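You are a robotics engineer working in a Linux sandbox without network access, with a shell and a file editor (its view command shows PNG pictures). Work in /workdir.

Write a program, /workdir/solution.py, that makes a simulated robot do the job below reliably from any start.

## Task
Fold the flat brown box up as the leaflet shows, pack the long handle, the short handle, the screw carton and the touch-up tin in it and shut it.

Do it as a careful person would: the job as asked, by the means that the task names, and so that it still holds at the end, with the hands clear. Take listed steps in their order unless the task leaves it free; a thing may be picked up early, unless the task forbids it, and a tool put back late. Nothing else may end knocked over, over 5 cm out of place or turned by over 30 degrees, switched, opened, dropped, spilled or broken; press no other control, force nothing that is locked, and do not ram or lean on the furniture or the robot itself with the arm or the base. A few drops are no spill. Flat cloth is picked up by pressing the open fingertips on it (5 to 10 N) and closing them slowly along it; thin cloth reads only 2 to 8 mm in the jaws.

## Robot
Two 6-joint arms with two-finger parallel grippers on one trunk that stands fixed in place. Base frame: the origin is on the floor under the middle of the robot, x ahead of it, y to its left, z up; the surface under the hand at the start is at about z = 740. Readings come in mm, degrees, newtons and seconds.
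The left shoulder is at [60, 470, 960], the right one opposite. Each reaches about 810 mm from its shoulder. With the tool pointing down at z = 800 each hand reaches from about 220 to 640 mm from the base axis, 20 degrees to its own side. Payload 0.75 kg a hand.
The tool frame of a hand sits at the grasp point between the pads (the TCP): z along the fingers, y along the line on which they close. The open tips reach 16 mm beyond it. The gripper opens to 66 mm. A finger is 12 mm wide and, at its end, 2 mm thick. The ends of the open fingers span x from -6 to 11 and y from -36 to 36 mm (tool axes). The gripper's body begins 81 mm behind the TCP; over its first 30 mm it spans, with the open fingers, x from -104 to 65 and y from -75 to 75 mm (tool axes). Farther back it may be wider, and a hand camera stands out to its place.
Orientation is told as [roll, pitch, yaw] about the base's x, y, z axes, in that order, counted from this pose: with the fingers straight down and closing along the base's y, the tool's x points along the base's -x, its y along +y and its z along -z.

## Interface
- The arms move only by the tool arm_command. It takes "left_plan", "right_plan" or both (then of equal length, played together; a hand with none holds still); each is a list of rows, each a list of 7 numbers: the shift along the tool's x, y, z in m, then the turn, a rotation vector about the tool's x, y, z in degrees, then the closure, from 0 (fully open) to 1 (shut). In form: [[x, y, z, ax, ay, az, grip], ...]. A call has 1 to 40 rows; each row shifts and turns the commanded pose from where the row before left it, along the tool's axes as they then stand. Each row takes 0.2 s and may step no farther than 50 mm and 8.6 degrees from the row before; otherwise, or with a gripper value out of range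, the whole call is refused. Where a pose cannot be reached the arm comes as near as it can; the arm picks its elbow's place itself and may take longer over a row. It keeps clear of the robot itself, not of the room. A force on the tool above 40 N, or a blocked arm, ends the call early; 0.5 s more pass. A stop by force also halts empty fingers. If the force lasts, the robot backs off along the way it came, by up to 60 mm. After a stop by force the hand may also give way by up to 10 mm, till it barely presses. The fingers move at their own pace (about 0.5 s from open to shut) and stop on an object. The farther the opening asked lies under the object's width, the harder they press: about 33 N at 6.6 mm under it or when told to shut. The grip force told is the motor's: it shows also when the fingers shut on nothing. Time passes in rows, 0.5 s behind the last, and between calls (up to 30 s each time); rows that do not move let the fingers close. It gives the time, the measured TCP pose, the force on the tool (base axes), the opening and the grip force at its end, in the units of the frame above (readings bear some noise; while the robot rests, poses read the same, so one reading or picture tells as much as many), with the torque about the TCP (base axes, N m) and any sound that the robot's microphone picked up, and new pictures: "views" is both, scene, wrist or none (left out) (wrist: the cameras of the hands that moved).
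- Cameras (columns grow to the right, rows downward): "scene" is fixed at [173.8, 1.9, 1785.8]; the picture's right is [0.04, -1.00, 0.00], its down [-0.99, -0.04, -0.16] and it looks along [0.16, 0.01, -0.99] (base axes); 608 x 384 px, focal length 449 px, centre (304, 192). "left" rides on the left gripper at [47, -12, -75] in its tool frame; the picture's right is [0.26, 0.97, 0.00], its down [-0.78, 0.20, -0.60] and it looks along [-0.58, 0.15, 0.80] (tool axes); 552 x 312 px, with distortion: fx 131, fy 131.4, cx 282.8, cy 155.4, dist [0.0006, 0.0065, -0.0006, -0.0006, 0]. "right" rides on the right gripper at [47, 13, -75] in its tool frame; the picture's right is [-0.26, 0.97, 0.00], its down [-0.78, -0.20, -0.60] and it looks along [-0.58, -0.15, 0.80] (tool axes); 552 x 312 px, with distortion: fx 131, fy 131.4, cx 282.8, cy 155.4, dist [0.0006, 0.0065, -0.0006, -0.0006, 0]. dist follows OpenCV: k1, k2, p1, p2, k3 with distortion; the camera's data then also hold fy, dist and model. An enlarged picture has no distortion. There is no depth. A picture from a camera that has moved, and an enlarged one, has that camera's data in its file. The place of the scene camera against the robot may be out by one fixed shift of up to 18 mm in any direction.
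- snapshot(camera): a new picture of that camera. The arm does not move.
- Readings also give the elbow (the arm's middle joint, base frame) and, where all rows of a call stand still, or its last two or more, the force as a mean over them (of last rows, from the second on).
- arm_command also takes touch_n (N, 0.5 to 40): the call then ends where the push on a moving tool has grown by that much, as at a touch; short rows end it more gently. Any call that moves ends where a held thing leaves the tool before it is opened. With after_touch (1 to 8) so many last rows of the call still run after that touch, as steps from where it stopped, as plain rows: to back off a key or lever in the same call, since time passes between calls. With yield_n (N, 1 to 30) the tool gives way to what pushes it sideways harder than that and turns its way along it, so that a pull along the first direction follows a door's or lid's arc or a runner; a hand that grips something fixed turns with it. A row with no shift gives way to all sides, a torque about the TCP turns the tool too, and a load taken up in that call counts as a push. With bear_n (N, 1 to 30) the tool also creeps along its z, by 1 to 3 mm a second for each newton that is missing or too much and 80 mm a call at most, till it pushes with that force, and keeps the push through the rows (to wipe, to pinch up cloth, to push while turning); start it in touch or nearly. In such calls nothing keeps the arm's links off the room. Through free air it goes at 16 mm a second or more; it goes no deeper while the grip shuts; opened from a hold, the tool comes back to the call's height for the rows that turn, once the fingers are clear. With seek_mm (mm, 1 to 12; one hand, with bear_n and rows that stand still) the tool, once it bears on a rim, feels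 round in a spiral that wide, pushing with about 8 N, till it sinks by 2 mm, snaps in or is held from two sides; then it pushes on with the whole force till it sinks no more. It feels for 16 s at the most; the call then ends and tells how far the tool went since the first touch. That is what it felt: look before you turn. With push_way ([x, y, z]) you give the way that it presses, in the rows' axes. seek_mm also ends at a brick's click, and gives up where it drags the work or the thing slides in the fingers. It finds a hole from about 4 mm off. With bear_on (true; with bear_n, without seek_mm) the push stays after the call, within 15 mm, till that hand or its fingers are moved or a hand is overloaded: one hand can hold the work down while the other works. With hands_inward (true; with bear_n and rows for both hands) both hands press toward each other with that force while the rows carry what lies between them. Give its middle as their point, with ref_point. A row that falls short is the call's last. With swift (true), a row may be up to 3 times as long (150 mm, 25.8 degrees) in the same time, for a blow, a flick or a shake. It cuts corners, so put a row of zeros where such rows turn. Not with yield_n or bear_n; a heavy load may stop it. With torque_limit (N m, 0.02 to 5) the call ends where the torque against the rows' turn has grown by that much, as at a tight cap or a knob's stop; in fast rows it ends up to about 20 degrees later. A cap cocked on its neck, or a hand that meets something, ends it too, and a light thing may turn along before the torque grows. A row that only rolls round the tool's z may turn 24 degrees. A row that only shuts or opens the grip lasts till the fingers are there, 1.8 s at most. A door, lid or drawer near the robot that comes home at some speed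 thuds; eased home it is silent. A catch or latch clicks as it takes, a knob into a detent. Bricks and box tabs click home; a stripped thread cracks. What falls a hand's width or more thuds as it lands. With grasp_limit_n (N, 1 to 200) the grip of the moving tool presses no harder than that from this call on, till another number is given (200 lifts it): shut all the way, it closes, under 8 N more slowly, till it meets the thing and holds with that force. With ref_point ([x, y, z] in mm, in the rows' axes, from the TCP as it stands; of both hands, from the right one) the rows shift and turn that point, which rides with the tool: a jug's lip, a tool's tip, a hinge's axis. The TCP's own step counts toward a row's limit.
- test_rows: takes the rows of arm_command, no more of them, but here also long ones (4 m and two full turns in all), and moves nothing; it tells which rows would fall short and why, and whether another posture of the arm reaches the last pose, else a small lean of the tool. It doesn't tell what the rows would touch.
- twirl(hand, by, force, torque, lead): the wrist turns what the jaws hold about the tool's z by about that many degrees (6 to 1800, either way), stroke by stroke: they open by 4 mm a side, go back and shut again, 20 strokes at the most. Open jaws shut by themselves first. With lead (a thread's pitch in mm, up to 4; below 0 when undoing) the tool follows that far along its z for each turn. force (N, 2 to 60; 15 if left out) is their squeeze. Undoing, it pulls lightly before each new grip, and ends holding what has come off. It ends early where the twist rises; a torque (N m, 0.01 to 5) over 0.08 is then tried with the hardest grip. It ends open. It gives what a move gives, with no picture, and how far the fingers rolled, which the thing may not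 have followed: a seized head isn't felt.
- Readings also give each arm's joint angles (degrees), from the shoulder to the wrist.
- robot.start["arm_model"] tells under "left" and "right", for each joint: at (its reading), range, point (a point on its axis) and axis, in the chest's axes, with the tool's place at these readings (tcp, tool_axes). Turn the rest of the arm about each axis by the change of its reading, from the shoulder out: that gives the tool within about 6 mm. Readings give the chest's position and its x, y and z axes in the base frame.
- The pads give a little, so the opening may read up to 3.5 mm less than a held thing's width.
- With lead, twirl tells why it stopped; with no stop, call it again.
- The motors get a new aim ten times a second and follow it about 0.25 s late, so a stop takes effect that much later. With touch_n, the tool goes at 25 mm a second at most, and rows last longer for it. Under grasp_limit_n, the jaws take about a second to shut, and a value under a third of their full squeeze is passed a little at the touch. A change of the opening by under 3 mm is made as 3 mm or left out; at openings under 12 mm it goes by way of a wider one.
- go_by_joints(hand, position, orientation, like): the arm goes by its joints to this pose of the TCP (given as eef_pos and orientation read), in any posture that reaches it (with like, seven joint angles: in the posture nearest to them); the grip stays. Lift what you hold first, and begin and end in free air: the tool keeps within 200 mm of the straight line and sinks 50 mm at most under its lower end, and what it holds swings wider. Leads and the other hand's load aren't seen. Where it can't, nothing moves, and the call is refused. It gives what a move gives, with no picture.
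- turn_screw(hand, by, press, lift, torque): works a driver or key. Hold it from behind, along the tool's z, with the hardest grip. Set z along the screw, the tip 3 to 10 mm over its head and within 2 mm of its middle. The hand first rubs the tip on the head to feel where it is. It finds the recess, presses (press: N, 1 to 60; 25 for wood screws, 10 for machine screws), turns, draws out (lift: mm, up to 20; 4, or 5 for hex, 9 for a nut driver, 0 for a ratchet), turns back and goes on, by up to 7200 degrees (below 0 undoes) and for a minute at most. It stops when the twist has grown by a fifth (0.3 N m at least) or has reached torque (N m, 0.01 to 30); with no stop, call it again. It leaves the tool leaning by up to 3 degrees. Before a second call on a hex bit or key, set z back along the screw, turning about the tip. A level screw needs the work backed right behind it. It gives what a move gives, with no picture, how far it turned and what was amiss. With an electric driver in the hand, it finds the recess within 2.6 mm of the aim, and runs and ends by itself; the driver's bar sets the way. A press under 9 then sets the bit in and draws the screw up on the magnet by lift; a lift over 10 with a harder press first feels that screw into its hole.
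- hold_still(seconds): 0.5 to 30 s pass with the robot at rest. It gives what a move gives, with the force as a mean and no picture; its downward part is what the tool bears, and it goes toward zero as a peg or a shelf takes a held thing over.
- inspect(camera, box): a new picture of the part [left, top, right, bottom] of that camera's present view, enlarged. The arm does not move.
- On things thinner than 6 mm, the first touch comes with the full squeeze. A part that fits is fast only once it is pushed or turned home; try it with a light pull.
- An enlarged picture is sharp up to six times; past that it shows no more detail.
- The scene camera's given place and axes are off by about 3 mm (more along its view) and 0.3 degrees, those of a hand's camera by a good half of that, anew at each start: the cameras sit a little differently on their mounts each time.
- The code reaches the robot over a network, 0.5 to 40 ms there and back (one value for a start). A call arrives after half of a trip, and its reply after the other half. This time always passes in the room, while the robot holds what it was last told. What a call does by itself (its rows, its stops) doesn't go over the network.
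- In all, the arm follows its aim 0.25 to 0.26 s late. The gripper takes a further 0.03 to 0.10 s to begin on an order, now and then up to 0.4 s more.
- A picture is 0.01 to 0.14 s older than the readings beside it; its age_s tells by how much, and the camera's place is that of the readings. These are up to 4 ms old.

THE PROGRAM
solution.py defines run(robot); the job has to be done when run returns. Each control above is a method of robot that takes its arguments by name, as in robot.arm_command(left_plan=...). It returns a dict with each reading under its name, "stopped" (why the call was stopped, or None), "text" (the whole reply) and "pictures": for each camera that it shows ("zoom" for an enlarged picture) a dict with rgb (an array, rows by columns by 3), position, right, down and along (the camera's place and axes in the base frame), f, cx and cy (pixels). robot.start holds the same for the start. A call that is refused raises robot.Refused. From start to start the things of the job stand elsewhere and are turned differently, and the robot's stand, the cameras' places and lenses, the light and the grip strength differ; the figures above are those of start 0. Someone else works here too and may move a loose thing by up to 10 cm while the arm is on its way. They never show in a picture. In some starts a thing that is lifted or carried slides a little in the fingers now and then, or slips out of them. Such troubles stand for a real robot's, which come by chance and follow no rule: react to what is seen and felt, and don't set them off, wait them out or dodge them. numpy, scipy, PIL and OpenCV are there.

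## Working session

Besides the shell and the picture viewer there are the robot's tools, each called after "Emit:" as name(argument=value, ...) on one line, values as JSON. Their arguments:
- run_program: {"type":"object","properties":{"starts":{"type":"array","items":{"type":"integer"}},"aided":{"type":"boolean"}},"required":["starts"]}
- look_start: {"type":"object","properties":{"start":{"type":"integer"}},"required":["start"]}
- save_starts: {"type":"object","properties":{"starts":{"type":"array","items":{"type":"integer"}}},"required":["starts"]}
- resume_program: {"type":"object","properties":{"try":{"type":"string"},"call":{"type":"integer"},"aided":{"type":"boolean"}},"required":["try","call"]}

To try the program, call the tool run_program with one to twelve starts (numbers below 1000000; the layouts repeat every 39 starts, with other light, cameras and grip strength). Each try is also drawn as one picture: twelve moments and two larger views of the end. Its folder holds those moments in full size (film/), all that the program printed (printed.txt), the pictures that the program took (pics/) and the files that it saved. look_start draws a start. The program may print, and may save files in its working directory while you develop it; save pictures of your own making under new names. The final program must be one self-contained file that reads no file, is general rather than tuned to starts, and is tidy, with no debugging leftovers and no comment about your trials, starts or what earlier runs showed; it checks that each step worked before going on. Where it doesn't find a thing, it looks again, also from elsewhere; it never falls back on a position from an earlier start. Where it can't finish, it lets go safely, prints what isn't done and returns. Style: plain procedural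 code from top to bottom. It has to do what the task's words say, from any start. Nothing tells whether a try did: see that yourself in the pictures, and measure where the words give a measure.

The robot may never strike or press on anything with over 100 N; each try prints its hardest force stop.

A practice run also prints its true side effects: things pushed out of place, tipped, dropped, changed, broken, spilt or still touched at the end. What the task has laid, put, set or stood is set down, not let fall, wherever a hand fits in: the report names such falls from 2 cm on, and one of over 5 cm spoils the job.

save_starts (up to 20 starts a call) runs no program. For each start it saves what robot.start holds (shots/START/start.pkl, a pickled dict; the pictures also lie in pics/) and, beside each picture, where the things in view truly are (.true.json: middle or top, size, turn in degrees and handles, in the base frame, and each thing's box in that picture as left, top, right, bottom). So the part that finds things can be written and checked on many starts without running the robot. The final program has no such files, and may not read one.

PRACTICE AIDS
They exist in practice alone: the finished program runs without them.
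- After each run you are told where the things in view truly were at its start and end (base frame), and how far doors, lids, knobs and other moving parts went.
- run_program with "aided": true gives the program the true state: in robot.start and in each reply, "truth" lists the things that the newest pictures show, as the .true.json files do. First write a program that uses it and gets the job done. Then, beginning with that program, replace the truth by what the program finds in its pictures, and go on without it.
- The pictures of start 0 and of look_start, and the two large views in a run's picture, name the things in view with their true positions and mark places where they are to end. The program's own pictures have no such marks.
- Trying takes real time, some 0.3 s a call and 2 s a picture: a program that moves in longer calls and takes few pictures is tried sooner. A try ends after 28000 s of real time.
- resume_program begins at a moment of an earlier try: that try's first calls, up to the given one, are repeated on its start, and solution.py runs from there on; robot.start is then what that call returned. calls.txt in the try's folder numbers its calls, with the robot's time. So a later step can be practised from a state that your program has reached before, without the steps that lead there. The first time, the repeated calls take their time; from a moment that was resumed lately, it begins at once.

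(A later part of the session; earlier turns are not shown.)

Emit:
run_program(starts=[30,10,18,37,5,8], aided=true)

```text
start 30: the program ran to its end; ended at 962 s after 441 calls; force stops 0; side effects: none; picture: runs/069_start30/film.png
truly, at the start (base frame, mm): flat brown box middle [293.0, 48.0, 741.0], turned 15.0 degrees; long handle middle [273.0, -244.0, 748.0], turned -29.0 degrees; flat brown box inside top [292.0, 49.0, 743.0], turned 15.0 degrees; short handle middle [238.0, -406.0, 748.0], turned -68.0 degrees; screw carton middle [538.0, -191.0, 750.0], turned -106.0 degrees; touch-up tin middle [426.0, -278.0, 751.0], turned 77.0 degrees; flat brown box front wall middle [323.0, -64.0, 741.0], turned to -0.0 degrees (shut 90.0, open 0.0); flat brown box wall top middle [330.0, -91.0, 741.0], turned to -0.0 degrees (shut 90.0, open 0.0); flat brown box inner wall middle [337.0, -117.0, 741.0], turned to 0.0 degrees (shut 90.0, open 0.0); flat brown box left front ear middle [202.0, -98.0, 741.0], turned to -0.0 degrees (shut 90.0, open 0.0); flat brown box left side middle [171.0, 15.0, 741.0], turned to 0.0 degrees (shut 90.0, open 0.0); flat brown box right front ear middle [444.0, -33.0, 741.0], turned to -0.0 degrees (shut 90.0, open 0.0); flat brown box right side middle [414.0, 80.0, 741.0], turned to 0.0 degrees (shut 90.0, open 0.0); flat brown box back wall middle [263.0, 159.0, 741.0], turned to -0.0 degrees (shut 90.0, open 0.0); flat brown box right back ear middle [384.0, 191.0, 741.0], turned to 0.0 degrees (shut 90.0, open 0.0); flat brown box lid middle [234.0, 266.0, 741.0], turned to 0.0 degrees (shut 90.0, open 0.0)
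truly, at the end (base frame, mm): flat brown box middle [397.0, -51.0, 741.0], turned 0.0 degrees; flat brown box inside top [397.0, -49.0, 743.0], turned 0.0 degrees; flat brown box wall top middle [397.0, -139.0, 790.0], turned to 84.3 degrees (shut 90.0, open 0.0); flat brown box front wall middle [397.0, -142.0, 766.0], turned to 89.4 degrees (shut 90.0, open 0.0); flat brown box inner wall middle [397.0, -135.0, 767.0], turned to 94.8 degrees (shut 90.0, open 0.0); flat brown box lid flap middle [397.0, -131.0, 764.0], turned to 86.1 degrees (shut 90.0, open 0.0); flat brown box lid middle [397.0, -44.0, 786.0], turned to 93.7 degrees (shut 90.0, open 0.0); flat brown box right lid wing middle [491.0, -47.0, 768.0], turned to 98.5 degrees (shut 90.0, open 0.0); flat brown box left lid wing middle [301.0, -46.0, 768.0], turned to 93.5 degrees (shut 90.0, open 0.0); flat brown box right side middle [498.0, -51.0, 766.0], turned to 89.8 degrees (shut 90.0, open 0.0); flat brown box left side middle [296.0, -50.0, 766.0], turned to 91.6 degrees (shut 90.0, open 0.0); flat brown box back wall middle [397.0, 42.0, 766.0], turned to 88.2 degrees (shut 90.0, open 0.0); flat brown box left back ear middle [323.0, 35.0, 765.0], turned to 96.1 degrees (shut 90.0, open 0.0); flat brown box right back ear middle [472.0, 35.0, 766.0], turned to 95.7 degrees (shut 90.0, open 0.0); leaflet middle [642.0, 94.0, 873.0], turned -95.0 degrees; packed carton middle [715.0, -452.0, 890.0], turned -95.0 degrees
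truly, parts that move: flat brown box front wall turns from 90 (shut) to 0 (open) degrees: -0 at the start, -0 to 92.9 on the way, 89.4 at the end; flat brown box wall top turns from 90 (shut) to 0 (open) degrees: -0 at the start, -0 to 86.6 on the way, 84.3 at the end; flat brown box inner wall turns from 90 (shut) to 0 (open) degrees: 0 at the start, 0 to 109.4 on the way, 94.8 at the end; flat brown box left front ear turns from 90 (shut) to 0 (open) degrees: -0 at the start, -29 to 154.6 on the way, 89.6 at the end; flat brown box left side turns from 90 (shut) to 0 (open) degrees: 0 at the start, 0 to 149 on the way, 91.6 at the end; flat brown box right front ear turns from 90 (shut) to 0 (open) degrees: -0 at the start, -21 to 149.5 on the way, 89.6 at the end; flat brown box right side turns from 90 (shut) to 0 (open) degrees: 0 at the start, 0 to 145.8 on the way, 89.8 at the end; flat brown box back wall turns from 90 (shut) to 0 (open) degrees: -0 at the start, -9.3 to 90.7 on the way, 88.2 at the end

start 10: the program ran to its end; ended at 957 s after 418 calls; force stops 0; side effects: none; picture: runs/069_start10/film.png
truly, at the start (base frame, mm): flat brown box middle [279.0, 131.0, 741.0], turned -20.0 degrees; long handle middle [227.0, -133.0, 748.0], turned 15.0 degrees; flat brown box inside top [279.0, 132.0, 743.0], turned -20.0 degrees; short handle middle [375.0, -159.0, 748.0], turned 99.0 degrees; screw carton middle [520.0, -169.0, 750.0], turned -21.0 degrees; touch-up tin middle [371.0, -315.0, 751.0], turned 135.0 degrees; packed carton middle [715.0, -352.0, 890.0], turned -95.0 degrees; flat brown box front wall middle [239.0, 22.0, 741.0], turned to -0.0 degrees (shut 90.0, open 0.0); flat brown box wall top middle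 [229.0, -3.0, 741.0], turned to -0.0 degrees (shut 90.0, open 0.0); flat brown box right front ear middle [356.0, -23.0, 741.0], turned to -0.0 degrees (shut 90.0, open 0.0); flat brown box inner wall middle [220.0, -29.0, 741.0], turned to 0.0 degrees (shut 90.0, open 0.0); packed carton middle [715.0, -360.0, 790.0], turned -86.0 degrees; flat brown box right side middle [397.0, 87.0, 741.0], turned to 0.0 degrees (shut 90.0, open 0.0); flat brown box left side middle [161.0, 174.0, 741.0], turned to 0.0 degrees (shut 90.0, open 0.0); flat brown box back wall middle [319.0, 239.0, 741.0], turned to -0.0 degrees (shut 90.0, open 0.0); flat brown box right back ear middle [436.0, 196.0, 741.0], turned to 0.0 degrees (shut 90.0, open 0.0)
truly, at the end (base frame, mm): flat brown box middle [380.0, -47.0, 742.0], turned 1.0 degrees; long handle middle [394.0, -254.0, 748.0], turned 180.0 degrees; flat brown box inside top [380.0, -45.0, 743.0], turned 1.0 degrees; short handle middle [277.0, -255.0, 748.0], turned -91.0 degrees; screw carton middle [398.0, -216.0, 750.0], turned -179.0 degrees; touch-up tin middle [371.0, -315.0, 751.0], turned 135.0 degrees; flat brown box inner wall middle [382.0, -183.0, 781.0], turned to 57.4 degrees (shut 90.0, open 0.0); flat brown box wall top middle [382.0, -187.0, 756.0], turned to 34.8 degrees (shut 90.0, open 0.0); flat brown box lid middle [378.0, 180.0, 742.0], turned to -0.0 degrees (shut 90.0, open 0.0); flat brown box right lid wing middle [472.0, 184.0, 760.0], turned to 97.8 degrees (shut 90.0, open 0.0); flat brown box left lid wing middle [283.0, 182.0, 760.0], turned to 95.9 degrees (shut 90.0, open 0.0); flat brown box left front ear middle [306.0, -140.0, 768.0], turned to 80.7 degrees (shut 90.0, open 0.0); flat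 brown box right front ear middle [457.0, -138.0, 768.0], turned to 82.5 degrees (shut 90.0, open 0.0); flat brown box front wall middle [382.0, -162.0, 747.0], turned to 14.0 degrees (shut 90.0, open 0.0); flat brown box lid flap middle [377.0, 286.0, 742.0], turned to 0.4 degrees (shut 90.0, open 0.0); flat brown box back wall middle [379.0, 69.0, 742.0], turned to 0.0 degrees (shut 90.0, open 0.0)
truly, parts that move: flat brown box front wall turns from 90 (shut) to 0 (open) degrees: -0 at the start, -0 to 93.1 on the way, 14 at the end; flat brown box wall top turns from 90 (shut) to 0 (open) degrees: -0 at the start, -0 to 79.9 on the way, 34.8 at the end; flat brown box right front ear turns from 90 (shut) to 0 (open) degrees: -0 at the start, -33.5 to 153 on the way, 82.5 at the end; flat brown box inner wall turns from 90 (shut) to 0 (open) degrees: 0 at the start, 0 to 118.4 on the way, 57.4 at the end; flat brown box right side turns from 90 (shut) to 0 (open) degrees: 0 at the start, 0 to 148.3 on the way, 84.5 at the end; flat brown box left side turns from 90 (shut) to 0 (open) degrees: 0 at the start, 0 to 147.4 on the way, 84.2 at the end; flat brown box back wall turns from 90 (shut) to 0 (open) degrees: -0 at the start, -4.5 to 19.6 on the way, 0 at the end; flat brown box right back ear turns from 90 (shut) to 0 (open) degrees: 0 at the start, -33.4 to 172 on the way, 95.7 at the end

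start 18: the program ran to its end; ended at 1074 s after 470 calls; force stops 0; side effects: none; picture: runs/069_start18/film.png
truly, at the start (base frame, mm): flat brown box middle [304.0, 153.0, 741.0], turned -11.0 degrees; long handle middle [267.0, -125.0, 748.0], turned 8.0 degrees; flat brown box inside top [304.0, 155.0, 743.0], turned -11.0 degrees; short handle middle [291.0, -326.0, 748.0], turned 33.0 degrees; screw carton middle [489.0, -243.0, 750.0], turned 50.0 degrees; touch-up tin middle [490.0, -171.0, 751.0], turned -97.0 degrees; flat brown box front wall middle [283.0, 40.0, 741.0], turned to -0.0 degrees (shut 90.0, open 0.0); flat brown box wall top middle [277.0, 13.0, 741.0], turned to -0.0 degrees (shut 90.0, open 0.0); flat brown box inner wall middle [272.0, -14.0, 741.0], turned to 0.0 degrees (shut 90.0, open 0.0); flat brown box left front ear middle [159.0, 61.0, 741.0], turned to -0.0 degrees (shut 90.0, open 0.0); flat brown box right front ear middle [406.0, 14.0, 741.0], turned to -0.0 degrees (shut 90.0, open 0.0); flat brown box left side middle [181.0, 177.0, 741.0], turned to 0.0 degrees (shut 90.0, open 0.0); flat brown box right side middle [428.0, 130.0, 741.0], turned to 0.0 degrees (shut 90.0, open 0.0); flat brown box back wall middle [326.0, 267.0, 741.0], turned to -0.0 degrees (shut 90.0, open 0.0); flat brown box left back ear middle [202.0, 290.0, 741.0], turned to 0.0 degrees (shut 90.0, open 0.0); flat brown box right back ear middle [449.0, 243.0, 741.0], turned to 0.0 degrees (shut 90.0, open 0.0)
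truly, at the end (base frame, mm): flat brown box middle [400.0, -53.0, 741.0], turned 4.0 degrees; flat brown box inside top [400.0, -51.0, 743.0], turned 4.0 degrees; flat brown box wall top middle [406.0, -141.0, 790.0], turned to 85.7 degrees (shut 90.0, open 0.0); flat brown box front wall middle [406.0, -145.0, 766.0], turned to 89.4 degrees (shut 90.0, open 0.0); flat brown box lid flap middle [405.0, -133.0, 770.0], turned to 87.6 degrees (shut 90.0, open 0.0); flat brown box inner wall middle [406.0, -138.0, 766.0], turned to 93.4 degrees (shut 90.0, open 0.0); flat brown box lid middle [400.0, -46.0, 789.0], turned to 92.1 degrees (shut 90.0, open 0.0); flat brown box left lid wing middle [304.0, -56.0, 771.0], turned to 92.1 degrees (shut 90.0, open 0.0); flat brown box left side middle [300.0, -59.0, 766.0], turned to 91.5 degrees (shut 90.0, open 0.0); flat brown box right lid wing middle [495.0, -44.0, 771.0], turned to 97.7 degrees (shut 90.0, open 0.0); flat brown box right side middle [502.0, -47.0, 766.0], turned to 89.6 degrees (shut 90.0, open 0.0); leaflet middle [631.0, 138.0, 873.0], turned -82.0 degrees; flat brown box back wall middle [395.0, 39.0, 766.0], turned to 87.9 degrees (shut 90.0, open 0.0); flat brown box right back ear middle [470.0, 38.0, 766.0], turned to 93.8 degrees (shut 90.0, open 0.0); flat brown box left back ear middle [321.0, 28.0, 765.0], turned to 95.5 degrees (shut 90.0, open 0.0); packed carton middle [715.0, -352.0, 890.0], turned -95.0 degrees
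truly, parts that move: flat brown box front wall turns from 90 (shut) to 0 (open) degrees: -0 at the start, -0 to 92.9 on the way, 89.4 at the end; flat brown box wall top turns from 90 (shut) to 0 (open) degrees: -0 at the start, -0 to 96.9 on the way, 85.7 at the end; flat brown box inner wall turns from 90 (shut) to 0 (open) degrees: 0 at the start, 0 to 109.1 on the way, 93.4 at the end; flat brown box left front ear turns from 90 (shut) to 0 (open) degrees: -0 at the start, -31 to 155.5 on the way, 89.6 at the end; flat brown box right front ear turns from 90 (shut) to 0 (open) degrees: -0 at the start, -19.8 to 151.2 on the way, 89.6 at the end; flat brown box left side turns from 90 (shut) to 0 (open) degrees: 0 at the start, 0 to 149.7 on the way, 91.5 at the end; flat brown box right side turns from 90 (shut) to 0 (open) degrees: 0 at the start, 0 to 145.5 on the way, 89.6 at the end; flat brown box back wall turns from 90 (shut) to 0 (open) degrees: -0 at the start, -15 to 90.7 on the way, 87.9 at the end

start 37: the program ran to its end; ended at 1004 s after 437 calls; force stops 0; side effects: none; picture: runs/069_start37/film.png
truly, at the start (base frame, mm): flat brown box middle [263.0, 191.0, 741.0], turned -2.0 degrees; long handle middle [477.0, -99.0, 748.0], turned 52.0 degrees; flat brown box inside top [263.0, 193.0, 743.0], turned -2.0 degrees; short handle middle [260.0, -181.0, 748.0], turned -6.0 degrees; screw carton middle [340.0, -263.0, 750.0], turned 165.0 degrees; touch-up tin middle [266.0, -91.0, 751.0], turned 162.0 degrees; flat brown box right side middle [389.0, 186.0, 741.0], turned to 0.0 degrees (shut 90.0, open 0.0); flat brown box right front ear middle [384.0, 69.0, 741.0], turned to -0.0 degrees (shut 90.0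, open 0.0); flat brown box right back ear middle [393.0, 301.0, 741.0], turned to 0.0 degrees (shut 90.0, open 0.0); flat brown box front wall middle [259.0, 75.0, 741.0], turned to -0.0 degrees (shut 90.0, open 0.0); flat brown box back wall middle [268.0, 307.0, 741.0], turned to -0.0 degrees (shut 90.0, open 0.0); leaflet middle [630.0, 236.0, 873.0], turned -79.0 degrees; flat brown box wall top middle [257.0, 48.0, 741.0], turned to -0.0 degrees (shut 90.0, open 0.0); flat brown box inner wall middle [256.0, 21.0, 741.0], turned to 0.0 degrees (shut 90.0, open 0.0); flat brown box right lid wing middle [388.0, 416.0, 741.0], turned to 0.0 degrees (shut 90.0, open 0.0); flat brown box lid middle [272.0, 417.0, 741.0], turned to 0.0 degrees (shut 90.0, open 0.0)
truly, at the end (base frame, mm): flat brown box middle [385.0, -51.0, 741.0], turned -2.0 degrees; long handle middle [381.0, 4.0, 751.0], turned 179.0 degrees; flat brown box inside top [385.0, -49.0, 743.0], turned -2.0 degrees; flat brown box wall top middle [383.0, -139.0, 790.0], turned to 86.6 degrees (shut 90.0, open 0.0); flat brown box front wall middle [383.0, -142.0, 766.0], turned to 89.4 degrees (shut 90.0, open 0.0); flat brown box lid flap middle [383.0, -131.0, 770.0], turned to 87.6 degrees (shut 90.0, open 0.0); flat brown box inner wall middle [383.0, -135.0, 766.0], turned to 92.5 degrees (shut 90.0, open 0.0); flat brown box lid middle [385.0, -44.0, 789.0], turned to 92.1 degrees (shut 90.0, open 0.0); flat brown box right lid wing middle [480.0, -50.0, 771.0], turned to 98.0 degrees (shut 90.0, open 0.0); leaflet middle [630.0, 236.0, 873.0], turned -79.0 degrees; flat brown box left lid wing middle [289.0, -44.0, 771.0], turned to 93.5 degrees (shut 90.0, open 0.0); flat brown box right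 side middle [487.0, -53.0, 766.0], turned to 89.6 degrees (shut 90.0, open 0.0); flat brown box left side middle [284.0, -48.0, 766.0], turned to 91.6 degrees (shut 90.0, open 0.0); flat brown box back wall middle [388.0, 42.0, 766.0], turned to 87.9 degrees (shut 90.0, open 0.0); flat brown box left back ear middle [314.0, 37.0, 765.0], turned to 95.7 degrees (shut 90.0, open 0.0); flat brown box right back ear middle [462.0, 34.0, 766.0], turned to 93.9 degrees (shut 90.0, open 0.0)
truly, parts that move: flat brown box right side turns from 90 (shut) to 0 (open) degrees: 0 at the start, 0 to 144.1 on the way, 89.6 at the end; flat brown box right front ear turns from 90 (shut) to 0 (open) degrees: -0 at the start, -16.8 to 144.3 on the way, 89.6 at the end; flat brown box right back ear turns from 90 (shut) to 0 (open) degrees: 0 at the start, -17 to 172 on the way, 93.9 at the end; flat brown box front wall turns from 90 (shut) to 0 (open) degrees: -0 at the start, -0 to 92.2 on the way, 89.4 at the end; flat brown box back wall turns from 90 (shut) to 0 (open) degrees: -0 at the start, -8.9 to 90.7 on the way, 87.9 at the end; flat brown box wall top turns from 90 (shut) to 0 (open) degrees: -0 at the start, -0 to 96.4 on the way, 86.6 at the end; flat brown box inner wall turns from 90 (shut) to 0 (open) degrees: 0 at the start, 0 to 107.1 on the way, 92.5 at the end; flat brown box right lid wing turns from 90 (shut) to 0 (open) degrees: 0 at the start, 0 to 172 on the way, 98 at the end

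start 5: the program ran to its end; ended at 950 s after 384 calls; force stops 0; side effects: none; picture: runs/069_start5/film.png
truly, at the start (base frame, mm): flat brown box middle [387.0, 150.0, 741.0], turned -11.0 degrees; long handle middle [363.0, -80.0, 748.0], turned 174.0 degrees; flat brown box inside top [388.0, 152.0, 743.0], turned -11.0 degrees; short handle middle [400.0, -178.0, 748.0], turned -88.0 degrees; screw carton middle [573.0, -2.0, 750.0], turned -25.0 degrees; touch-up tin middle [546.0, -143.0, 751.0], turned 180.0 degrees; flat brown box back wall middle [409.0, 264.0, 741.0], turned to -0.0 degrees (shut 90.0, open 0.0); flat brown box right back ear middle [532.0, 241.0, 741.0], turned to 0.0 degrees (shut 90.0, open 0.0); flat brown box left back ear middle [285.0, 287.0, 741.0], turned to 0.0 degrees (shut 90.0, open 0.0); flat brown box lid middle [429.0, 373.0, 741.0], turned to 0.0 degrees (shut 90.0, open 0.0); flat brown box right side middle [511.0, 127.0, 741.0], turned to 0.0 degrees (shut 90.0, open 0.0); flat brown box left side middle [264.0, 174.0, 741.0], turned to 0.0 degrees (shut 90.0, open 0.0); flat brown box right lid wing middle [543.0, 355.0, 741.0], turned to 0.0 degrees (shut 90.0, open 0.0); flat brown box left lid wing middle [316.0, 397.0, 741.0], turned to 0.0 degrees (shut 90.0, open 0.0); flat brown box front wall middle [366.0, 37.0, 741.0], turned to -0.0 degrees (shut 90.0, open 0.0); flat brown box inner wall middle [356.0, -17.0, 741.0], turned to 0.0 degrees (shut 90.0, open 0.0)
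truly, at the end (base frame, mm): flat brown box middle [396.0, -63.0, 741.0], turned -4.0 degrees; flat brown box inside top [396.0, -62.0, 743.0], turned -4.0 degrees; flat brown box wall top middle [390.0, -152.0, 790.0], turned to 83.9 degrees (shut 90.0, open 0.0); flat brown box front wall middle [390.0, -155.0, 766.0], turned to 89.4 degrees (shut 90.0, open 0.0); flat brown box lid flap middle [390.0, -143.0, 769.0], turned to 87.4 degrees (shut 90.0, open 0.0); flat brown box inner wall middle [390.0, -148.0, 767.0], turned to 95.2 degrees (shut 90.0, open 0.0); flat brown box lid middle [396.0, -57.0, 789.0], turned to 92.3 degrees (shut 90.0, open 0.0); flat brown box right lid wing middle [490.0, -66.0, 770.0], turned to 98.1 degrees (shut 90.0, open 0.0); flat brown box right side middle [497.0, -70.0, 766.0], turned to 89.6 degrees (shut 90.0, open 0.0); flat brown box left lid wing middle [301.0, -53.0, 770.0], turned to 93.7 degrees (shut 90.0, open 0.0); flat brown box left side middle [295.0, -56.0, 766.0], turned to 91.6 degrees (shut 90.0, open 0.0); flat brown box back wall middle [403.0, 29.0, 766.0], turned to 88.0 degrees (shut 90.0, open 0.0); flat brown box left back ear middle [328.0, 27.0, 765.0], turned to 96.3 degrees (shut 90.0, open 0.0); flat brown box right back ear middle [477.0, 17.0, 766.0], turned to 94.6 degrees (shut 90.0, open 0.0); packed carton middle [815.0, -302.0, 890.0], turned -95.0 degrees
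truly, parts that move: flat brown box back wall turns from 90 (shut) to 0 (open) degrees: -0 at the start, -11.2 to 90.8 on the way, 88 at the end; flat brown box right back ear turns from 90 (shut) to 0 (open) degrees: 0 at the start, -24.4 to 172 on the way, 94.6 at the end; flat brown box left back ear turns from 90 (shut) to 0 (open) degrees: 0 at the start, -27.9 to 172 on the way, 96.3 at the end; flat brown box lid turns from 90 (shut) to 0 (open) degrees: 0 at the start, -1.9 to 92.3 on the way, 92.3 at the end; flat brown box right side turns from 90 (shut) to 0 (open) degrees: 0 at the start, 0 to 147 on the way, 89.6 at the end; flat brown box left side turns from 90 (shut) to 0 (open) degrees: 0 at the start, 0 to 148.5 on the way, 91.6 at the end; flat brown box right lid wing turns from 90 (shut) to 0 (open) degrees: 0 at the start, 0 to 172 on the way, 98.1 at the end; flat brown box left lid wing turns from 90 (shut) to 0 (open) degrees: 0 at the start, 0 to 172 on the way, 93.7 at the end

start 8: the program ran to its end; ended at 992 s after 419 calls; force stops 0; side effects: none; picture: runs/069_start8/film.png
truly, at the start (base frame, mm): flat brown box middle [405.0, 210.0, 741.0], turned 26.0 degrees; long handle middle [368.0, -108.0, 748.0], turned -139.0 degrees; flat brown box inside top [404.0, 212.0, 743.0], turned 26.0 degrees; short handle middle [391.0, -306.0, 748.0], turned -168.0 degrees; screw carton middle [545.0, -50.0, 750.0], turned 141.0 degrees; touch-up tin middle [659.0, -137.0, 751.0], turned -151.0 degrees; flat brown box front wall middle [455.0, 106.0, 741.0], turned to -0.0 degrees (shut 90.0, open 0.0); flat brown box left side middle [292.0, 155.0, 741.0], turned to 0.0 degrees (shut 90.0, open 0.0);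 flat brown box wall top middle [467.0, 81.0, 741.0], turned to -0.0 degrees (shut 90.0, open 0.0); flat brown box left front ear middle [343.0, 50.0, 741.0], turned to -0.0 degrees (shut 90.0, open 0.0); flat brown box inner wall middle [479.0, 57.0, 741.0], turned to -0.0 degrees (shut 90.0, open 0.0); flat brown box back wall middle [354.0, 314.0, 741.0], turned to -0.0 degrees (shut 90.0, open 0.0); flat brown box right side middle [518.0, 265.0, 741.0], turned to 0.0 degrees (shut 90.0, open 0.0); flat brown box left back ear middle [242.0, 259.0, 741.0], turned to 0.0 degrees (shut 90.0, open 0.0); flat brown box right front ear middle [569.0, 159.0, 741.0], turned to -0.0 degrees (shut 90.0, open 0.0); flat brown box right back ear middle [467.0, 369.0, 741.0], turned to 0.0 degrees (shut 90.0, open 0.0)
truly, at the end (base frame, mm): flat brown box middle [396.0, -51.0, 741.0], turned -1.0 degrees; flat brown box inside top [396.0, -49.0, 743.0], turned -1.0 degrees; touch-up tin middle [451.0, -67.0, 754.0], turned -151.0 degrees; flat brown box wall top middle [395.0, -139.0, 790.0], turned to 87.3 degrees (shut 90.0, open 0.0); flat brown box front wall middle [394.0, -143.0, 766.0], turned to 89.4 degrees (shut 90.0, open 0.0); flat brown box lid flap middle [395.0, -131.0, 769.0], turned to 87.5 degrees (shut 90.0, open 0.0); flat brown box inner wall middle [395.0, -136.0, 766.0], turned to 91.8 degrees (shut 90.0, open 0.0); flat brown box lid middle [396.0, -44.0, 789.0], turned to 92.3 degrees (shut 90.0, open 0.0); flat brown box right lid wing middle [490.0, -48.0, 771.0], turned to 98.0 degrees (shut 90.0, open 0.0); flat brown box left lid wing middle [300.0, -46.0, 770.0], turned to 93.6 degrees (shut 90.0, open 0.0); flat brown box right side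 middle [497.0, -52.0, 766.0], turned to 89.6 degrees (shut 90.0, open 0.0); flat brown box left side middle [295.0, -50.0, 766.0], turned to 91.6 degrees (shut 90.0, open 0.0); flat brown box back wall middle [397.0, 42.0, 766.0], turned to 87.9 degrees (shut 90.0, open 0.0); flat brown box left back ear middle [323.0, 36.0, 765.0], turned to 95.7 degrees (shut 90.0, open 0.0); flat brown box right back ear middle [471.0, 35.0, 766.0], turned to 93.9 degrees (shut 90.0, open 0.0); leaflet middle [731.0, 267.0, 873.0], turned -76.0 degrees
truly, parts that move: flat brown box front wall turns from 90 (shut) to 0 (open) degrees: -0 at the start, -0 to 92.7 on the way, 89.4 at the end; flat brown box left side turns from 90 (shut) to 0 (open) degrees: 0 at the start, 0 to 147.8 on the way, 91.6 at the end; flat brown box wall top turns from 90 (shut) to 0 (open) degrees: -0 at the start, -0 to 94.7 on the way, 87.3 at the end; flat brown box left front ear turns from 90 (shut) to 0 (open) degrees: -0 at the start, -26.3 to 157.7 on the way, 89.6 at the end; flat brown box inner wall turns from 90 (shut) to 0 (open) degrees: -0 at the start, -0 to 107.2 on the way, 91.8 at the end; flat brown box back wall turns from 90 (shut) to 0 (open) degrees: -0 at the start, -10.9 to 90.7 on the way, 87.9 at the end; flat brown box right side turns from 90 (shut) to 0 (open) degrees: 0 at the start, 0 to 145 on the way, 89.6 at the end; flat brown box left back ear turns from 90 (shut) to 0 (open) degrees: 0 at the start, -26.6 to 172 on the way, 95.7 at the end
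```

```bash
cd /workdir && python3 dev/sum.py 069 | cut -c1-1500
```

```text
== 069_start5
  blank[388.5 160.0 -10.7] 1.00; 23:cal True err[2.8 5.0 0.6]; 28:survey long [369 -73]err[6 7 0] short[408 -169]err[8 9 2] screw[577 6]err[4 8 3] touch[552 -132]err[6 12 0]; 32: long [6 7 1]; 42: short[7 6 1]; 51: screw[5 10 0]; 60: touch[9 9 0]; 69:move_part ; 77:slide_blan @389,40,-2; 95:cal True err[2.3 4.4 0.3]; 99:photograph ; 107:crease_nea nS16/19; 121:fold_over nS84/86@393,46,-4; 129:crease_sid fS26/30; 143:fold_over fS84/84@404,48,-4; 151:slide_blan @390,28,-1; 161:fold_ear nfe86/88; 171:fold_ear ffe83/84; 181:fold_ear nbe88/88; 191:fold_ear fbe82/88; 199:crease_fro F20/27; 
  #! 208 roll_front  L[-17 48 21]e[1 3 0]F[-1 2 5]g0 R[58 -80 42]e[-1 -0 -4]F[-4 -3 0]g28 I=55 T=86 nfe=89 ffe=89 stopped in row 6 (right hand): the held thing left the tool
  228:roll_front F90/90 T82/80 I97/100@390,26,-1; 236:pinch_back nbe97/93; 244:pinch_back fbe96/93; 250:carry_tray @388,-50,-0; 258:crease_sid nW19/20; 272:fold_over nW98/100@390,-53,-1; 280:crease_sid fW21/26; 294:fold_over fW98/100@396,-50,-2; 304:fold_flap P67/66; 311:seat_front T85/76@399,-52,-3; 316:survey long [6 7 1] short[6 8 1] screw[6 8 0] touch[6 8 0]; 320: long [6 4 0]; 330: short[6 5 1]; 339: screw[7 7 1]; 348: touch[9 7 0]; 358:pack_parts ; 367:crease_lid B0/22 L-1/0; 384:tuck_flap B88/88 L92/89 P87/88@400,-58,-4; 
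  #! The box is folded, packed and shut.
 
== 069_start8
  blank[411.8 215.0 26.2] 1.00; 23:cal True err[-1.8 -3.1 -0.4]; 28:survey long [366 -108]err[-2 0 -1] short[387 -305]err[-4 1 -0] screw[542 -48]err[-2 2 2] touch[654 -137]err[-5 -0 0]; 32: long [-5 -1 -1]; 
  #! 35 move_part  l[5 182 245]e[-0 1 0]F[-1 -0 -0]g66 R[-170 -306 59]e[9 95 -2]F[0 -0 1]g0  stopped in row 5 (right hand): the held thing left the tool
  
  #! Moving the long handle: stopped in row 5 (right hand): the held thing left the tool
  46:move_part ; 51:survey long [-2 0 0] short[-4 2 0] screw[-2 1 2] touch[-6 -0 0]; 55: long [-4 -2 0]; 
  #! Moving the long handle: the jaws did not close on the long handle
  65:move_part ; 70:survey long [-2 0 0] short[-4 2 0] screw[-2 2 4] touch[-5 -0 0]; 74: long [-4 -2 0]; 83: screw[-4 -2 0]; 92:move_part ; 100:slide_blan @397,43,3; 118:cal True err[-4.0 1.1 -0.2]; 122:photograph ; 130:crease_nea nS16/20; 144:fold_over nS84/85@403,47,1; 152:slide_blan @390,32,0; 160:crease_sid fS26/36; 174:fold_over fS83/84@395,38,1; 184:fold_ear nfe87/88; 194:fold_ear ffe82/84; 204:fold_ear nbe86/88; 214:fold_ear fbe81/84; 222:crease_fro F20/24; 252:roll_front F89/88 T90/80 I90/100@392,37,0; 260:pinch_back nbe97/93 fbe80/88; 268:pinch_back fbe94/99; 274:carry_tray @387,-47,0; 282:crease_sid nW18/20; 296:fold_over nW98/101@388,-50,0; 304:crease_sid fW21/30; 318:fold_over fW98/99@394,-48,-0; 328:fold_flap P67/68; 335:seat_front T88/34@395,-48,-0; 340:survey long [-2 5 -0] short[-3 4 0] screw[-3 4 0] touch[-6 4 0]; 344: long [-3 3 -1]; 354: short[-3 2 0]; 364: screw[-4 3 -2]; 374: touch[-4 2 0]; 383: touch[-3 3 0]; 393:pack_parts ; 402:crease_lid B0/12 L-1/12; 419:tuck_flap B88/90 L92/87 P88/88@394,-48,-1; 
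  #! The box is folded, packed and shut.
 
== 069_start10
  blank[286.0 113.5 -20.5] 1.00; 23:cal True err[4.6 -4.5 0.2]; 28:survey long [231 -136]err[4 -3 0] short[380 -161]err[5 -2 -2] screw[523 -173]err[3 -4 2] touch[374 -318]err[4 -2 0]; 33: long None; 
  #! Moving the long handle: the long handle is not where it was
  41:move_part ; 46:survey long [5 -3 0] short[6 -2 -2] screw[3 -4 0] touch[4 -2 0]; 51: long [2 -5 0]; 60: short[3 -4 0]; 70: screw[4 -5 1]; 80:move_part ; 88:slide_blan @369,41,-2; 96:slide_blan @373,32,0; 114:cal True err[4.8 -0.3 0.3]; 118:photograph ; 126:crease_nea nS16/17; 140:fold_over nS84/86@378,40,-1; 148:slide_blan @364,30,3; 156:slide_blan @363,30,4; 164:slide_blan @362,31,5; 172:crease_sid fS25/17; 180:slide_blan @362,30,5; 194:fold_over fS84/86@372,34,5; 202:slide_blan @380,30,2; 212:fold_ear nfe85/88; 222:fold_ear ffe84/84; 232:fold_ear nbe86/88; 242:fold_ear fbe83/86; 250:crease_fro F20/21; 274:roll_front F90/88 T78/80 I101/100@384,34,1; 282:pinch_back nbe97/93; 290:pinch_back fbe96/102; 296:carry_tray @385,-47,1; 304:crease_sid nW19/18; 310:carry_tray @386,-49,1; 324:fold_over nW98/100@386,-48,0; 330:carry_tray @386,-47,0; 336:carry_tray @385,-46,1; 344:crease_sid fS89/95 fW24/20; 350:carry_tray @384,-48,0; 364:fold_over fW98/101@387,-48,-1; 372:slide_blan @386,-48,0; 380:slide_blan @385,-50,0; 390:fold_flap P0/0; 398:slide_blan @386,-46,1; 408:fold_flap ; 418:fold_flap ; 
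  #! Stopped: the flap stays at 0 degrees. Not done: folding the flap up, packing the parts, shutting the lid.
 
== 069_start18
  blank[293.2 159.0 -10.5] 0.99; 23:cal True err[4.4 1.1 0.3]; 28:survey long [273 -122]err[6 3 0] short[296 -323]err[6 3 0] screw[498 -240]err[9 3 2] touch[496 -167]err[6 4 0]; 32: long [5 2 0]; 41: touch[6 -1 0]; 50:move_part ; 58:slide_blan @358,44,0; 66:slide_blan @375,32,4; 84:cal True err[0.8 2.3 0.2]; 88:photograph ; 96:crease_nea nS16/19; 110:fold_over nS85/87@375,36,3; 118:slide_blan @372,30,8; 126:slide_blan @368,31,10; 134:crease_sid fS25/36; 142:slide_blan @367,32,10; 156:fold_over fS83/85@374,35,11; 164:slide_blan @385,30,8; 174:fold_ear nfe85/81; 184:fold_ear ffe83/86; 194:fold_ear nbe85/88; 204:fold_ear fbe82/86; 212:crease_fro F20/20; 244:roll_front F89/89 T92/79 I88/100@387,27,7; 252:pinch_back nbe96/93 fbe81/91; 260:pinch_back fbe95/100; 266:carry_tray @389,-49,5; 
  #! 268 crease_sideways  L[-109 225 21]e[-2 2 0]F[-1 2 7]g0 R[100 19 36]e[-1 -1 -2]F[4 1 3]g45 L=-0 left hand out of reach, approached as far as the arm can: row 1 (row 1: the arm would meet the robot's body; short by 11.0 mm and 2
  
  #! raise_panel: a pose was out of reach
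  283:crease_sid nW-0/9; 
  #! 285 crease_sideways  L[-108 223 21]e[-1 0 0]F[-0 2 6]g0 R[101 21 37]e[-1 0 -1]F[1 -0 3]g43  left hand out of reach, approached as far as the arm can: row 1 (row 1: the arm would meet the robot's body; short by 9.0 mm and 1.0 de
  
  #! raise_panel: a pose was out of reach
  300:crease_sid nW0/10; 306:carry_tray @398,-48,5; 314:crease_sid nW19/24; 328:fold_over nW98/98@402,-53,5; 336:crease_sid fW22/22; 342:carry_tray @403,-52,4; 348:carry_tray @403,-51,5; 354:carry_tray @402,-48,4; 368:fold_over fW98/100@406,-46,3; 374:carry_tray @400,-46,4; 380:carry_tray @399,-47,4; 390:fold_flap P67/67; 397:seat_front T87/1@402,-47,4; 402:survey long [5 4 1] short[3 2 2] screw[6 3 1] touch[3 3 0]; 406: long [5 2 1]; 416: short[4 0 1]; 425: screw[4 2 0]; 434: touch[4 2 0]; 444:pack_parts ; 453:crease_lid B0/22 L-1/0; 470:tuck_flap B88/90 L92/87 P88/88@402,-50,4; 
  #! The box is folded, packed and shut.
 
== 069_start30
  blank[292.8 56.2 15.4] 1.00; 23:cal True err[-3.0 -3.5 -0.9]; 28:survey long [267 -246]err[-6 -2 -1] short[231 -408]err[-7 -2 -1] screw[534 -196]err[-4 -5 2] touch[421 -283]err[-5 -5 0]; 32: screw[-4 -5 -2]; 41:move_part ; 49:slide_blan @367,25,-3; 57:slide_blan @369,29,-6; 75:cal True err[-4.8 -1.3 -0.7]; 79:photograph ; 87:crease_nea nS16/19; 101:fold_over nS84/85@372,37,-7; 109:slide_blan @360,31,-4; 117:crease_sid fS25/23; 125:slide_blan @356,34,-3; 139:fold_over fS83/86@362,36,-3; 147:slide_blan @373,30,-5; 157:fold_ear nfe85/92; 167:fold_ear ffe82/86; 177:fold_ear nbe86/88; 187:fold_ear fbe84/88; 195:crease_fro F20/25; 223:roll_front F90/93 T80/81 I99/100@374,20,-5; 231:pinch_back nbe96/92; 239:pinch_back fbe96/93; 245:carry_tray @385,-47,0; 253:crease_sid nW19/22; 267:fold_over nW98/100@386,-47,0; 275:crease_sid fW22/21; 289:fold_over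 fW99/102@393,-47,0; 299:fold_flap P67/66; 306:seat_front T86/81@393,-48,0; 311:survey long [-8 1 -1] short[-8 1 0] screw[-6 -1 -2] touch[-6 -1 0]; 315: long [-6 -0 -1]; 326: short[-6 0 0]; 
  #! 327 move_part  l[6 334 245]e[6 2 7]F[2 -0 -0]g66 R[-152 -353 34]e[-2 1 15]F[2 1 3]g38  right hand out of reach, approached as far as the arm can: row 7 (row 7: the arm would meet the robot's body; short by 7.0 mm and 0.0 degree
  
  #! Moving the short handle: a pose was out of reach
  338:move_part ; 343:survey short[-8 1 0] screw[-6 -1 0] touch[-6 -1 0]; 378: short[-7 -0 -0]; 387: short[-6 -1 -1]; 396: screw[-6 -2 -2]; 405: touch[-5 -2 0]; 415:pack_parts ; 424:crease_lid B0/22 L-1/0; 441:tuck_flap B88/90 L94/90 P86/88 fW98/90@392,-52,-0; 
  #! The box is folded, packed and shut.
 
== 069_start37
  blank[258.5 201.8 -2.5] 0.95; 23:cal True err[1.9 1.0 0.2]; 28:survey long [480 -95]err[3 4 0] short[262 -177]err[2 4 -0] screw[344 -260]err[4 3 1] touch[269 -88]err[3 4 0]; 32: long [2 2 0]; 41: short[1 3 0]; 
  #! 44 move_part  l[60 191 247]e[-1 1 2]F[2 -2 2]g66 R[60 -417 61]e[-122 157 -0]F[1 2 1]g0  stopped in row 7 (right hand): the held thing left the tool
  
  #! Moving the short handle: stopped in row 7 (right hand): the held thing left the tool
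  55:move_part ; 60:survey long [4 4 0] short[2 3 1] screw[4 4 1] touch[2 3 0]; 64: short[1 2 0]; 73: touch[2 2 0]; 82:move_part ; 90:slide_blan @374,50,0; 98:slide_blan @387,30,3; 116:cal True err[-1.7 0.1 -0.3]; 120:photograph ; 128:crease_nea nS16/16; 142:fold_over nS84/87@386,32,1; 150:slide_blan @366,31,5; 158:slide_blan @365,31,6; 166:slide_blan @364,31,7; 174:crease_sid fS26/19; 182:slide_blan @362,30,8; 196:fold_over fS82/84@368,35,8; 204:slide_blan @384,30,4; 214:fold_ear nfe88/82; 224:fold_ear ffe79/80; 234:fold_ear nbe84/88; 244:fold_ear fbe81/82; 252:crease_fro F21/22; 282:roll_front F89/88 T88/78 I91/100@383,30,4; 290:pinch_back nbe96/93; 298:pinch_back fbe96/100; 304:carry_tray @385,-48,0; 312:crease_sid nW19/21; 326:fold_over nW98/100@383,-50,0; 334:crease_sid fW22/19; 348:fold_over fW98/100@384,-48,-1; 358:fold_flap P67/67; 365:seat_front T87/75@385,-48,-1; 370:survey long [-1 1 0] short[-2 2 0] screw[-1 2 -1] touch[-1 2 0]; 374: long [-1 -0 0]; 383: short[-2 0 0]; 392: screw[-1 -0 0]; 401: touch[-2 0 0]; 411:pack_parts ; 420:crease_lid B0/22 L-1/0; 437:tuck_flap B88/88 L92/92 P88/88@386,-51,-2; 
  #! The box is folded, packed and shut.
 
```

```bash
cd /workdir && awk '$1+0>=262 && $1+0<=364 || /^# (274|296|364)/' runs/069_start10/out.txt | grep -E "roll_front|T=|I=|F=|^#" | cut -c1-190; for s in 30 5 8 18 37; do echo $s; grep -E "roll_front" runs/069_start$s/out.txt | awk '{printf "%s ", $1; for(i=3;i<=NF;i++) if($i ~ /^[TI]=|click/) printf "%s ", $i}' | sed -E 's/([0-9]+ )+([0-9]+ )/\2/g'; echo; done
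```

```text
262 roll_front  l[-19 44 19]e[-1 -0 -1]F[1 -3 23]g0 R[62 -86 40]e[3 2 10]F[-7 -6 10]g17 F=90 I=102
263 roll_front  l[-18 45 19]e[-1 1 -2]F[-3 3 23]g0 R[64 -88 33]e[5 -0 11]F[-13 -15 11]g9 I=118 fS=88
264 roll_front  L[-78 -86 76]e[-2 -1 0]F[1 -2 4]g0 r[65 -88 33]e[6 0 11]F[-7 -9 9]g9 nS=88
265 roll_front  L[-79 -85 72]e[-2 -1 -0]F[2 -2 3]g0 R[61 -88 34]e[2 0 4]F[-10 -10 2]g8 
266 roll_front  L[-79 -84 69]e[-3 -0 -1]F[0 3 22]g0 R[61 -88 32]e[2 -0 2]F[-3 -4 12]g9 T=70 I=110
267 roll_front  L[-79 -86 73]e[-3 -2 0]F[-0 2 -6]g0 R[62 -87 33]e[3 1 3]F[-6 -7 2]g8 
268 roll_front  L[-79 -85 69]e[-3 -1 -2]F[2 -4 28]g0 R[62 -88 31]e[3 0 1]F[-3 -5 11]g9 T=80 I=101 heard: click, click
269 roll_front  L[-79 -85 139]e[-3 -1 -2]F[0 -0 -4]g0 R[63 -86 35]e[4 2 5]F[-3 -3 -1]g9 
270 roll_front  l[-79 -86 140]e[-3 -1 -0]F[1 -1 -5]g0 R[62 -87 103]e[3 1 3]F[-0 -1 -4]g50 T=78
# 274 look_at_box 2s [384.0 33.5 1.4] err[7.8 1.2 0.1] nS89/89 fS89/92 F90/88 T78/80 I101/100 nfe90/84 ffe90/83 fbe83/92 sure 0.97
291 carry_tray  l[4 230 236]e[-2 -0 -2]F[6 -2 -2]g64 R[4 -88 39]e[1 -0 1]F[6 4 11]g9 I=102
# 296 look_at_box 1s [384.8 -46.8 0.9] err[9.1 1.1 0.9] ffe90/83 fbe96/106 sure 0.99
305 carry_tray  l[0 330 239]e[-0 -2 1]F[-1 -0 -2]g66 R[4 -89 40]e[1 -1 2]F[2 1 7]g8 T=76
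325 carry_tray  l[-2 330 236]e[-3 -0 -2]F[5 -1 -2]g66 R[4 -88 40]e[1 -0 2]F[3 1 7]g8 I=105
326 carry_tray  l[5 332 236]e[-3 0 -2]F[4 -2 -2]g66 R[6 -88 101]e[3 0 3]F[0 -0 -6]g44 T=74
345 carry_tray  l[-9 333 236]e[-3 -1 -2]F[5 -2 -2]g66 R[4 -88 41]e[1 -0 3]F[-1 -2 7]g8 T=72 I=108
346 carry_tray  l[4 334 236]e[-3 -1 -2]F[5 -1 -2]g66 R[5 -88 101]e[2 0 3]F[-0 -1 -4]g44 F=52 T=45 ffe=85 I=70 fS=85 nS=85 nfe=85
# 364 look_at_box 1s [386.8 -48.5 -1.0] err[6.1 -0.4 0.2] T44/28 I70/91 fW98/101 sure 0.98
30
198 T=8 I=199 T=31 I=200 T=201 T=54 I=202 T=60 I=203 T=55 I=204 T=70 I=205 T=72 I=206 T=82 I=207 I=208 T=80 I=209 T=78 I=210 T=75 I=211 T=72 I=212 T=70 I=213 I=215 T=80 I=216 click, click 218 T=81 I=219 
5
202 I=7 T=203 I=13 T=204 T=205 I=32 T=206 I=207 I=51 T=80 #! I=55 T=210 I=62 T=211 I=69 T=213 I=214 I=78 T=215 I=94 T=216 I=109 T=218 T=219 I=98 T=82 click, click 221 
8
225 T=8 I=226 T=34 I=227 T=228 T=64 I=229 T=230 I=231 I=232 I=233 T=80 I=234 T=76 I=235 T=95 I=239 I=241 T=243 T=83 I=245 T=73 I=246 T=90 I=90 click, click 248 
18
215 T=8 I=216 T=36 I=217 T=218 I=219 T=69 I=220 I=221 T=58 I=222 T=83 I=223 T=97 I=226 I=228 T=95 I=230 I=231 T=233 T=82 I=235 T=70 I=237 I=238 T=92 I=89 click, click 240 
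37
255 T=8 I=256 T=36 I=257 T=258 T=72 I=259 T=260 I=261 T=77 I=262 T=72 I=263 T=96 I=264 I=267 T=95 I=269 T=93 I=271 T=86 I=273 T=74 I=275 I=276 T=88 I=92 click, click 278 I=91 
```

```bash
cd /workdir && for s in 37 18 30; do echo == $s; grep -E "roll_front" runs/069_start$s/out.txt | sed -n '4,22p' | sed -E 's/roll_front +[lL]\[[^]]*\]e\[[^]]*\]F\[[^]]*\]g[0-9]+//' | cut -c1-100; done; echo 068;  grep -E "roll_front" runs/068_start18/out.txt | sed -n '4,16p' | sed -E 's/roll_front +[lL]\[[^]]*\]e\[[^]]*\]F\[[^]]*\]g[0-9]+//' | cut -c1-100
```

```text
== 37
256  R[52 -82 90]e[-7 4 -1]F[-7 -11 5]g44 fS=72 ffe=104 F=92 T=36 I=13 nfe=116
257  R[51 -75 71]e[-8 4 -4]F[-5 -5 7]g50 fS=81 ffe=112 T=62 nfe=108
258  R[52 -76 60]e[-7 2 -5]F[-8 -6 8]g53 fS=87 T=72 I=19 nS=87
259  R[52 -73 56]e[-7 1 -1]F[-13 -14 13]g43 fS=90 ffe=109 T=80 nS=90
260  R[53 -75 54]e[-6 3 5]F[2 4 19]g40 I=23
261  R[53 -75 54]e[-6 5 8]F[-14 -14 12]g37 fS=92 ffe=106 T=77 I=32 nS=91 nfe=105
262  R[53 -74 53]e[-6 8 10]F[-13 -12 10]g35 ffe=104 T=72 I=43 nfe=103
263  R[54 -83 45]e[-5 6 8]F[8 12 3]g20 fS=90 ffe=90 F=88 T=96 I=55 nfe=90
264  R[55 -83 44]e[-4 5 14]F[-11 -12 16]g16 I=63
265  R[57 -82 39]e[-2 6 17]F[-13 -13 16]g18 
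266  R[57 -81 35]e[-2 7 13]F[-10 -12 11]g20 
267  R[57 -81 35]e[-2 7 13]F[-11 -10 10]g20 T=95 I=65 nS=90
268  R[58 -81 34]e[-1 7 12]F[-11 -12 11]g20 
269  R[58 -81 35]e[-1 7 13]F[-11 -12 9]g19 T=93 I=67
270  R[58 -81 35]e[-1 7 13]F[-10 -11 11]g19 
271  R[58 -82 33]e[-1 6 11]F[-8 -10 8]g18 T=86 I=77
272  r[58 -82 33]e[-1 6 11]F[-7 -6 9]g18 
273  R[57 -86 34]e[-2 2 4]F[-11 -13 5]g13 fS=88 T=74 I=98
274  R[57 -86 34]e[-2 2 4]F[5 4 18]g14 
== 18
216  R[58 -85 88]e[-1 1 -2]F[-7 -9 6]g44 F=93 T=36 I=13 nfe=117 ffe=104 nS=83
217  R[58 -79 69]e[-1 1 -6]F[-4 -4 6]g51 T=62 nfe=115 ffe=113 fS=81
218  R[58 -79 63]e[-1 -1 -2]F[-7 -7 12]g54 I=22 nfe=112 fS=83
219  R[59 -76 59]e[-0 -1 2]F[-7 -8 16]g45 T=69 I=24 nS=87 fS=87
220  R[59 -77 58]e[0 -0 8]F[-1 -1 23]g42 I=26
221  R[60 -77 56]e[1 2 10]F[-10 -8 15]g39 T=58 I=45 nfe=109 fS=89
222  R[61 -82 48]e[2 -0 6]F[-7 -8 10]g26 F=90 T=83 I=48 nfe=90 ffe=90 nS=89
223  R[62 -87 47]e[3 2 10]F[9 10 7]g16 T=97 I=60
224  R[63 -87 46]e[4 1 16]F[-6 -7 21]g15 
225  R[65 -85 42]e[6 3 20]F[-16 -16 20]g17 
226  R[65 -85 38]e[6 3 16]F[-12 -12 14]g18 F=89 I=63
227  R[65 -85 35]e[6 3 13]F[-10 -10 11]g19 
228  R[65 -85 35]e[6 3 13]F[-9 -10 10]g19 T=95 I=65
229  R[65 -85 35]e[6 3 13]F[-10 -10 11]g19 
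230  R[65 -85 34]e[6 3 12]F[-10 -10 9]g19 I=66
231  R[64 -85 34]e[5 3 12]F[-11 -11 10]g19 T=93
232  r[64 -85 34]e[5 3 12]F[-7 -8 11]g19 
233  R[61 -88 35]e[2 -0 5]F[-11 -11 6]g16 T=82 I=85
234  R[61 -88 35]e[2 -0 5]F[-3 -3 18]g16 
== 30
199  R[57 -82 92]e[-2 4 1]F[-6 -8 6]g44 F=93 T=31 I=13 nfe=117 nS=82 ffe=102
200  R[57 -75 74]e[-2 4 -1]F[-6 -6 8]g50 T=58 nfe=102 ffe=109 fS=80
201  R[57 -74 64]e[-2 4 -1]F[-2 -2 10]g52 T=54 I=32 fS=82
202  R[57 -72 60]e[-2 3 3]F[-8 -10 13]g43 F=91 T=60 I=35 nS=85 fS=86
203  R[57 -73 55]e[-2 4 5]F[2 3 19]g42 T=55 I=48 nfe=100 fS=88
204  R[57 -78 48]e[-2 2 2]F[-9 -10 6]g32 F=87 T=70 I=59 nfe=90 nS=87 ffe=90
205  R[57 -79 46]e[-2 3 4]F[-11 -12 8]g27 T=72 I=66
206  R[57 -82 41]e[-2 7 4]F[5 10 0]g19 T=82 I=77 nS=88
207  R[57 -84 39]e[-2 4 9]F[-9 -7 12]g16 I=82
208  R[59 -83 34]e[0 5 12]F[-11 -12 14]g16 T=80 I=87
209  R[59 -83 31]e[0 5 9]F[-8 -7 6]g16 F=89 T=78 I=90
210  R[59 -83 29]e[0 5 7]F[-7 -8 4]g15 T=75 I=95
211  R[59 -84 28]e[0 4 6]F[-4 -5 4]g14 T=72 I=101
212  R[59 -85 26]e[0 3 4]F[-8 -9 5]g10 T=70 I=107
213  r[60 -85 26]e[1 3 4]F[-5 -7 6]g10 I=109
214  R[58 -90 29]e[-1 -2 -1]F[-8 -11 0]g8 
215  R[57 -90 25]e[-2 -2 -5]F[-4 -7 9]g8 T=80 I=101
216  R[58 -87 29]e[-1 1 -1]F[-8 -8 1]g8  heard: click, click
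217  R[58 -89 24]e[-1 -1 -6]F[2 2 10]g8 
068
196  R[55 -84 90]e[-4 2 -1]F[-8 -10 5]g44 F=92 T=36 I=13 nfe=104 ffe=97
197  R[55 -78 73]e[-4 1 -3]F[-7 -8 6]g51 T=42 I=34
198  R[56 -76 61]e[-3 2 -4]F[-2 0 7]g51 T=56 nfe=96 fS=83
199  R[56 -75 57]e[-3 -1 0]F[-5 -6 13]g42 T=59 I=40
200  R[57 -78 52]e[-2 -1 2]F[1 -0 12]g37 T=56 I=56 ffe=95
201  R[57 -80 50]e[-2 -0 4]F[-15 -13 10]g30 T=53 I=72 nfe=94 fS=85
202  R[58 -81 49]e[-1 0 6]F[-16 -17 10]g23 I=87 ffe=93
203  R[58 -85 48]e[-1 4 11]F[8 10 5]g17 F=89 I=104 nfe=90 ffe=90
204  R[59 -87 45]e[0 1 15]F[-11 -10 16]g9 T=57 I=120 nS=88 fS=88
205  r[60 -87 44]e[1 1 14]F[-8 -8 14]g8 T=59
206  R[61 -86 45]e[2 2 15]F[-11 -12 12]g8 
207  R[61 -86 42]e[2 2 12]F[-9 -9 19]g9 T=82 I=98 heard: click, click
208  R[61 -85 42]e[2 3 12]F[-9 -8 -1]g9 
```

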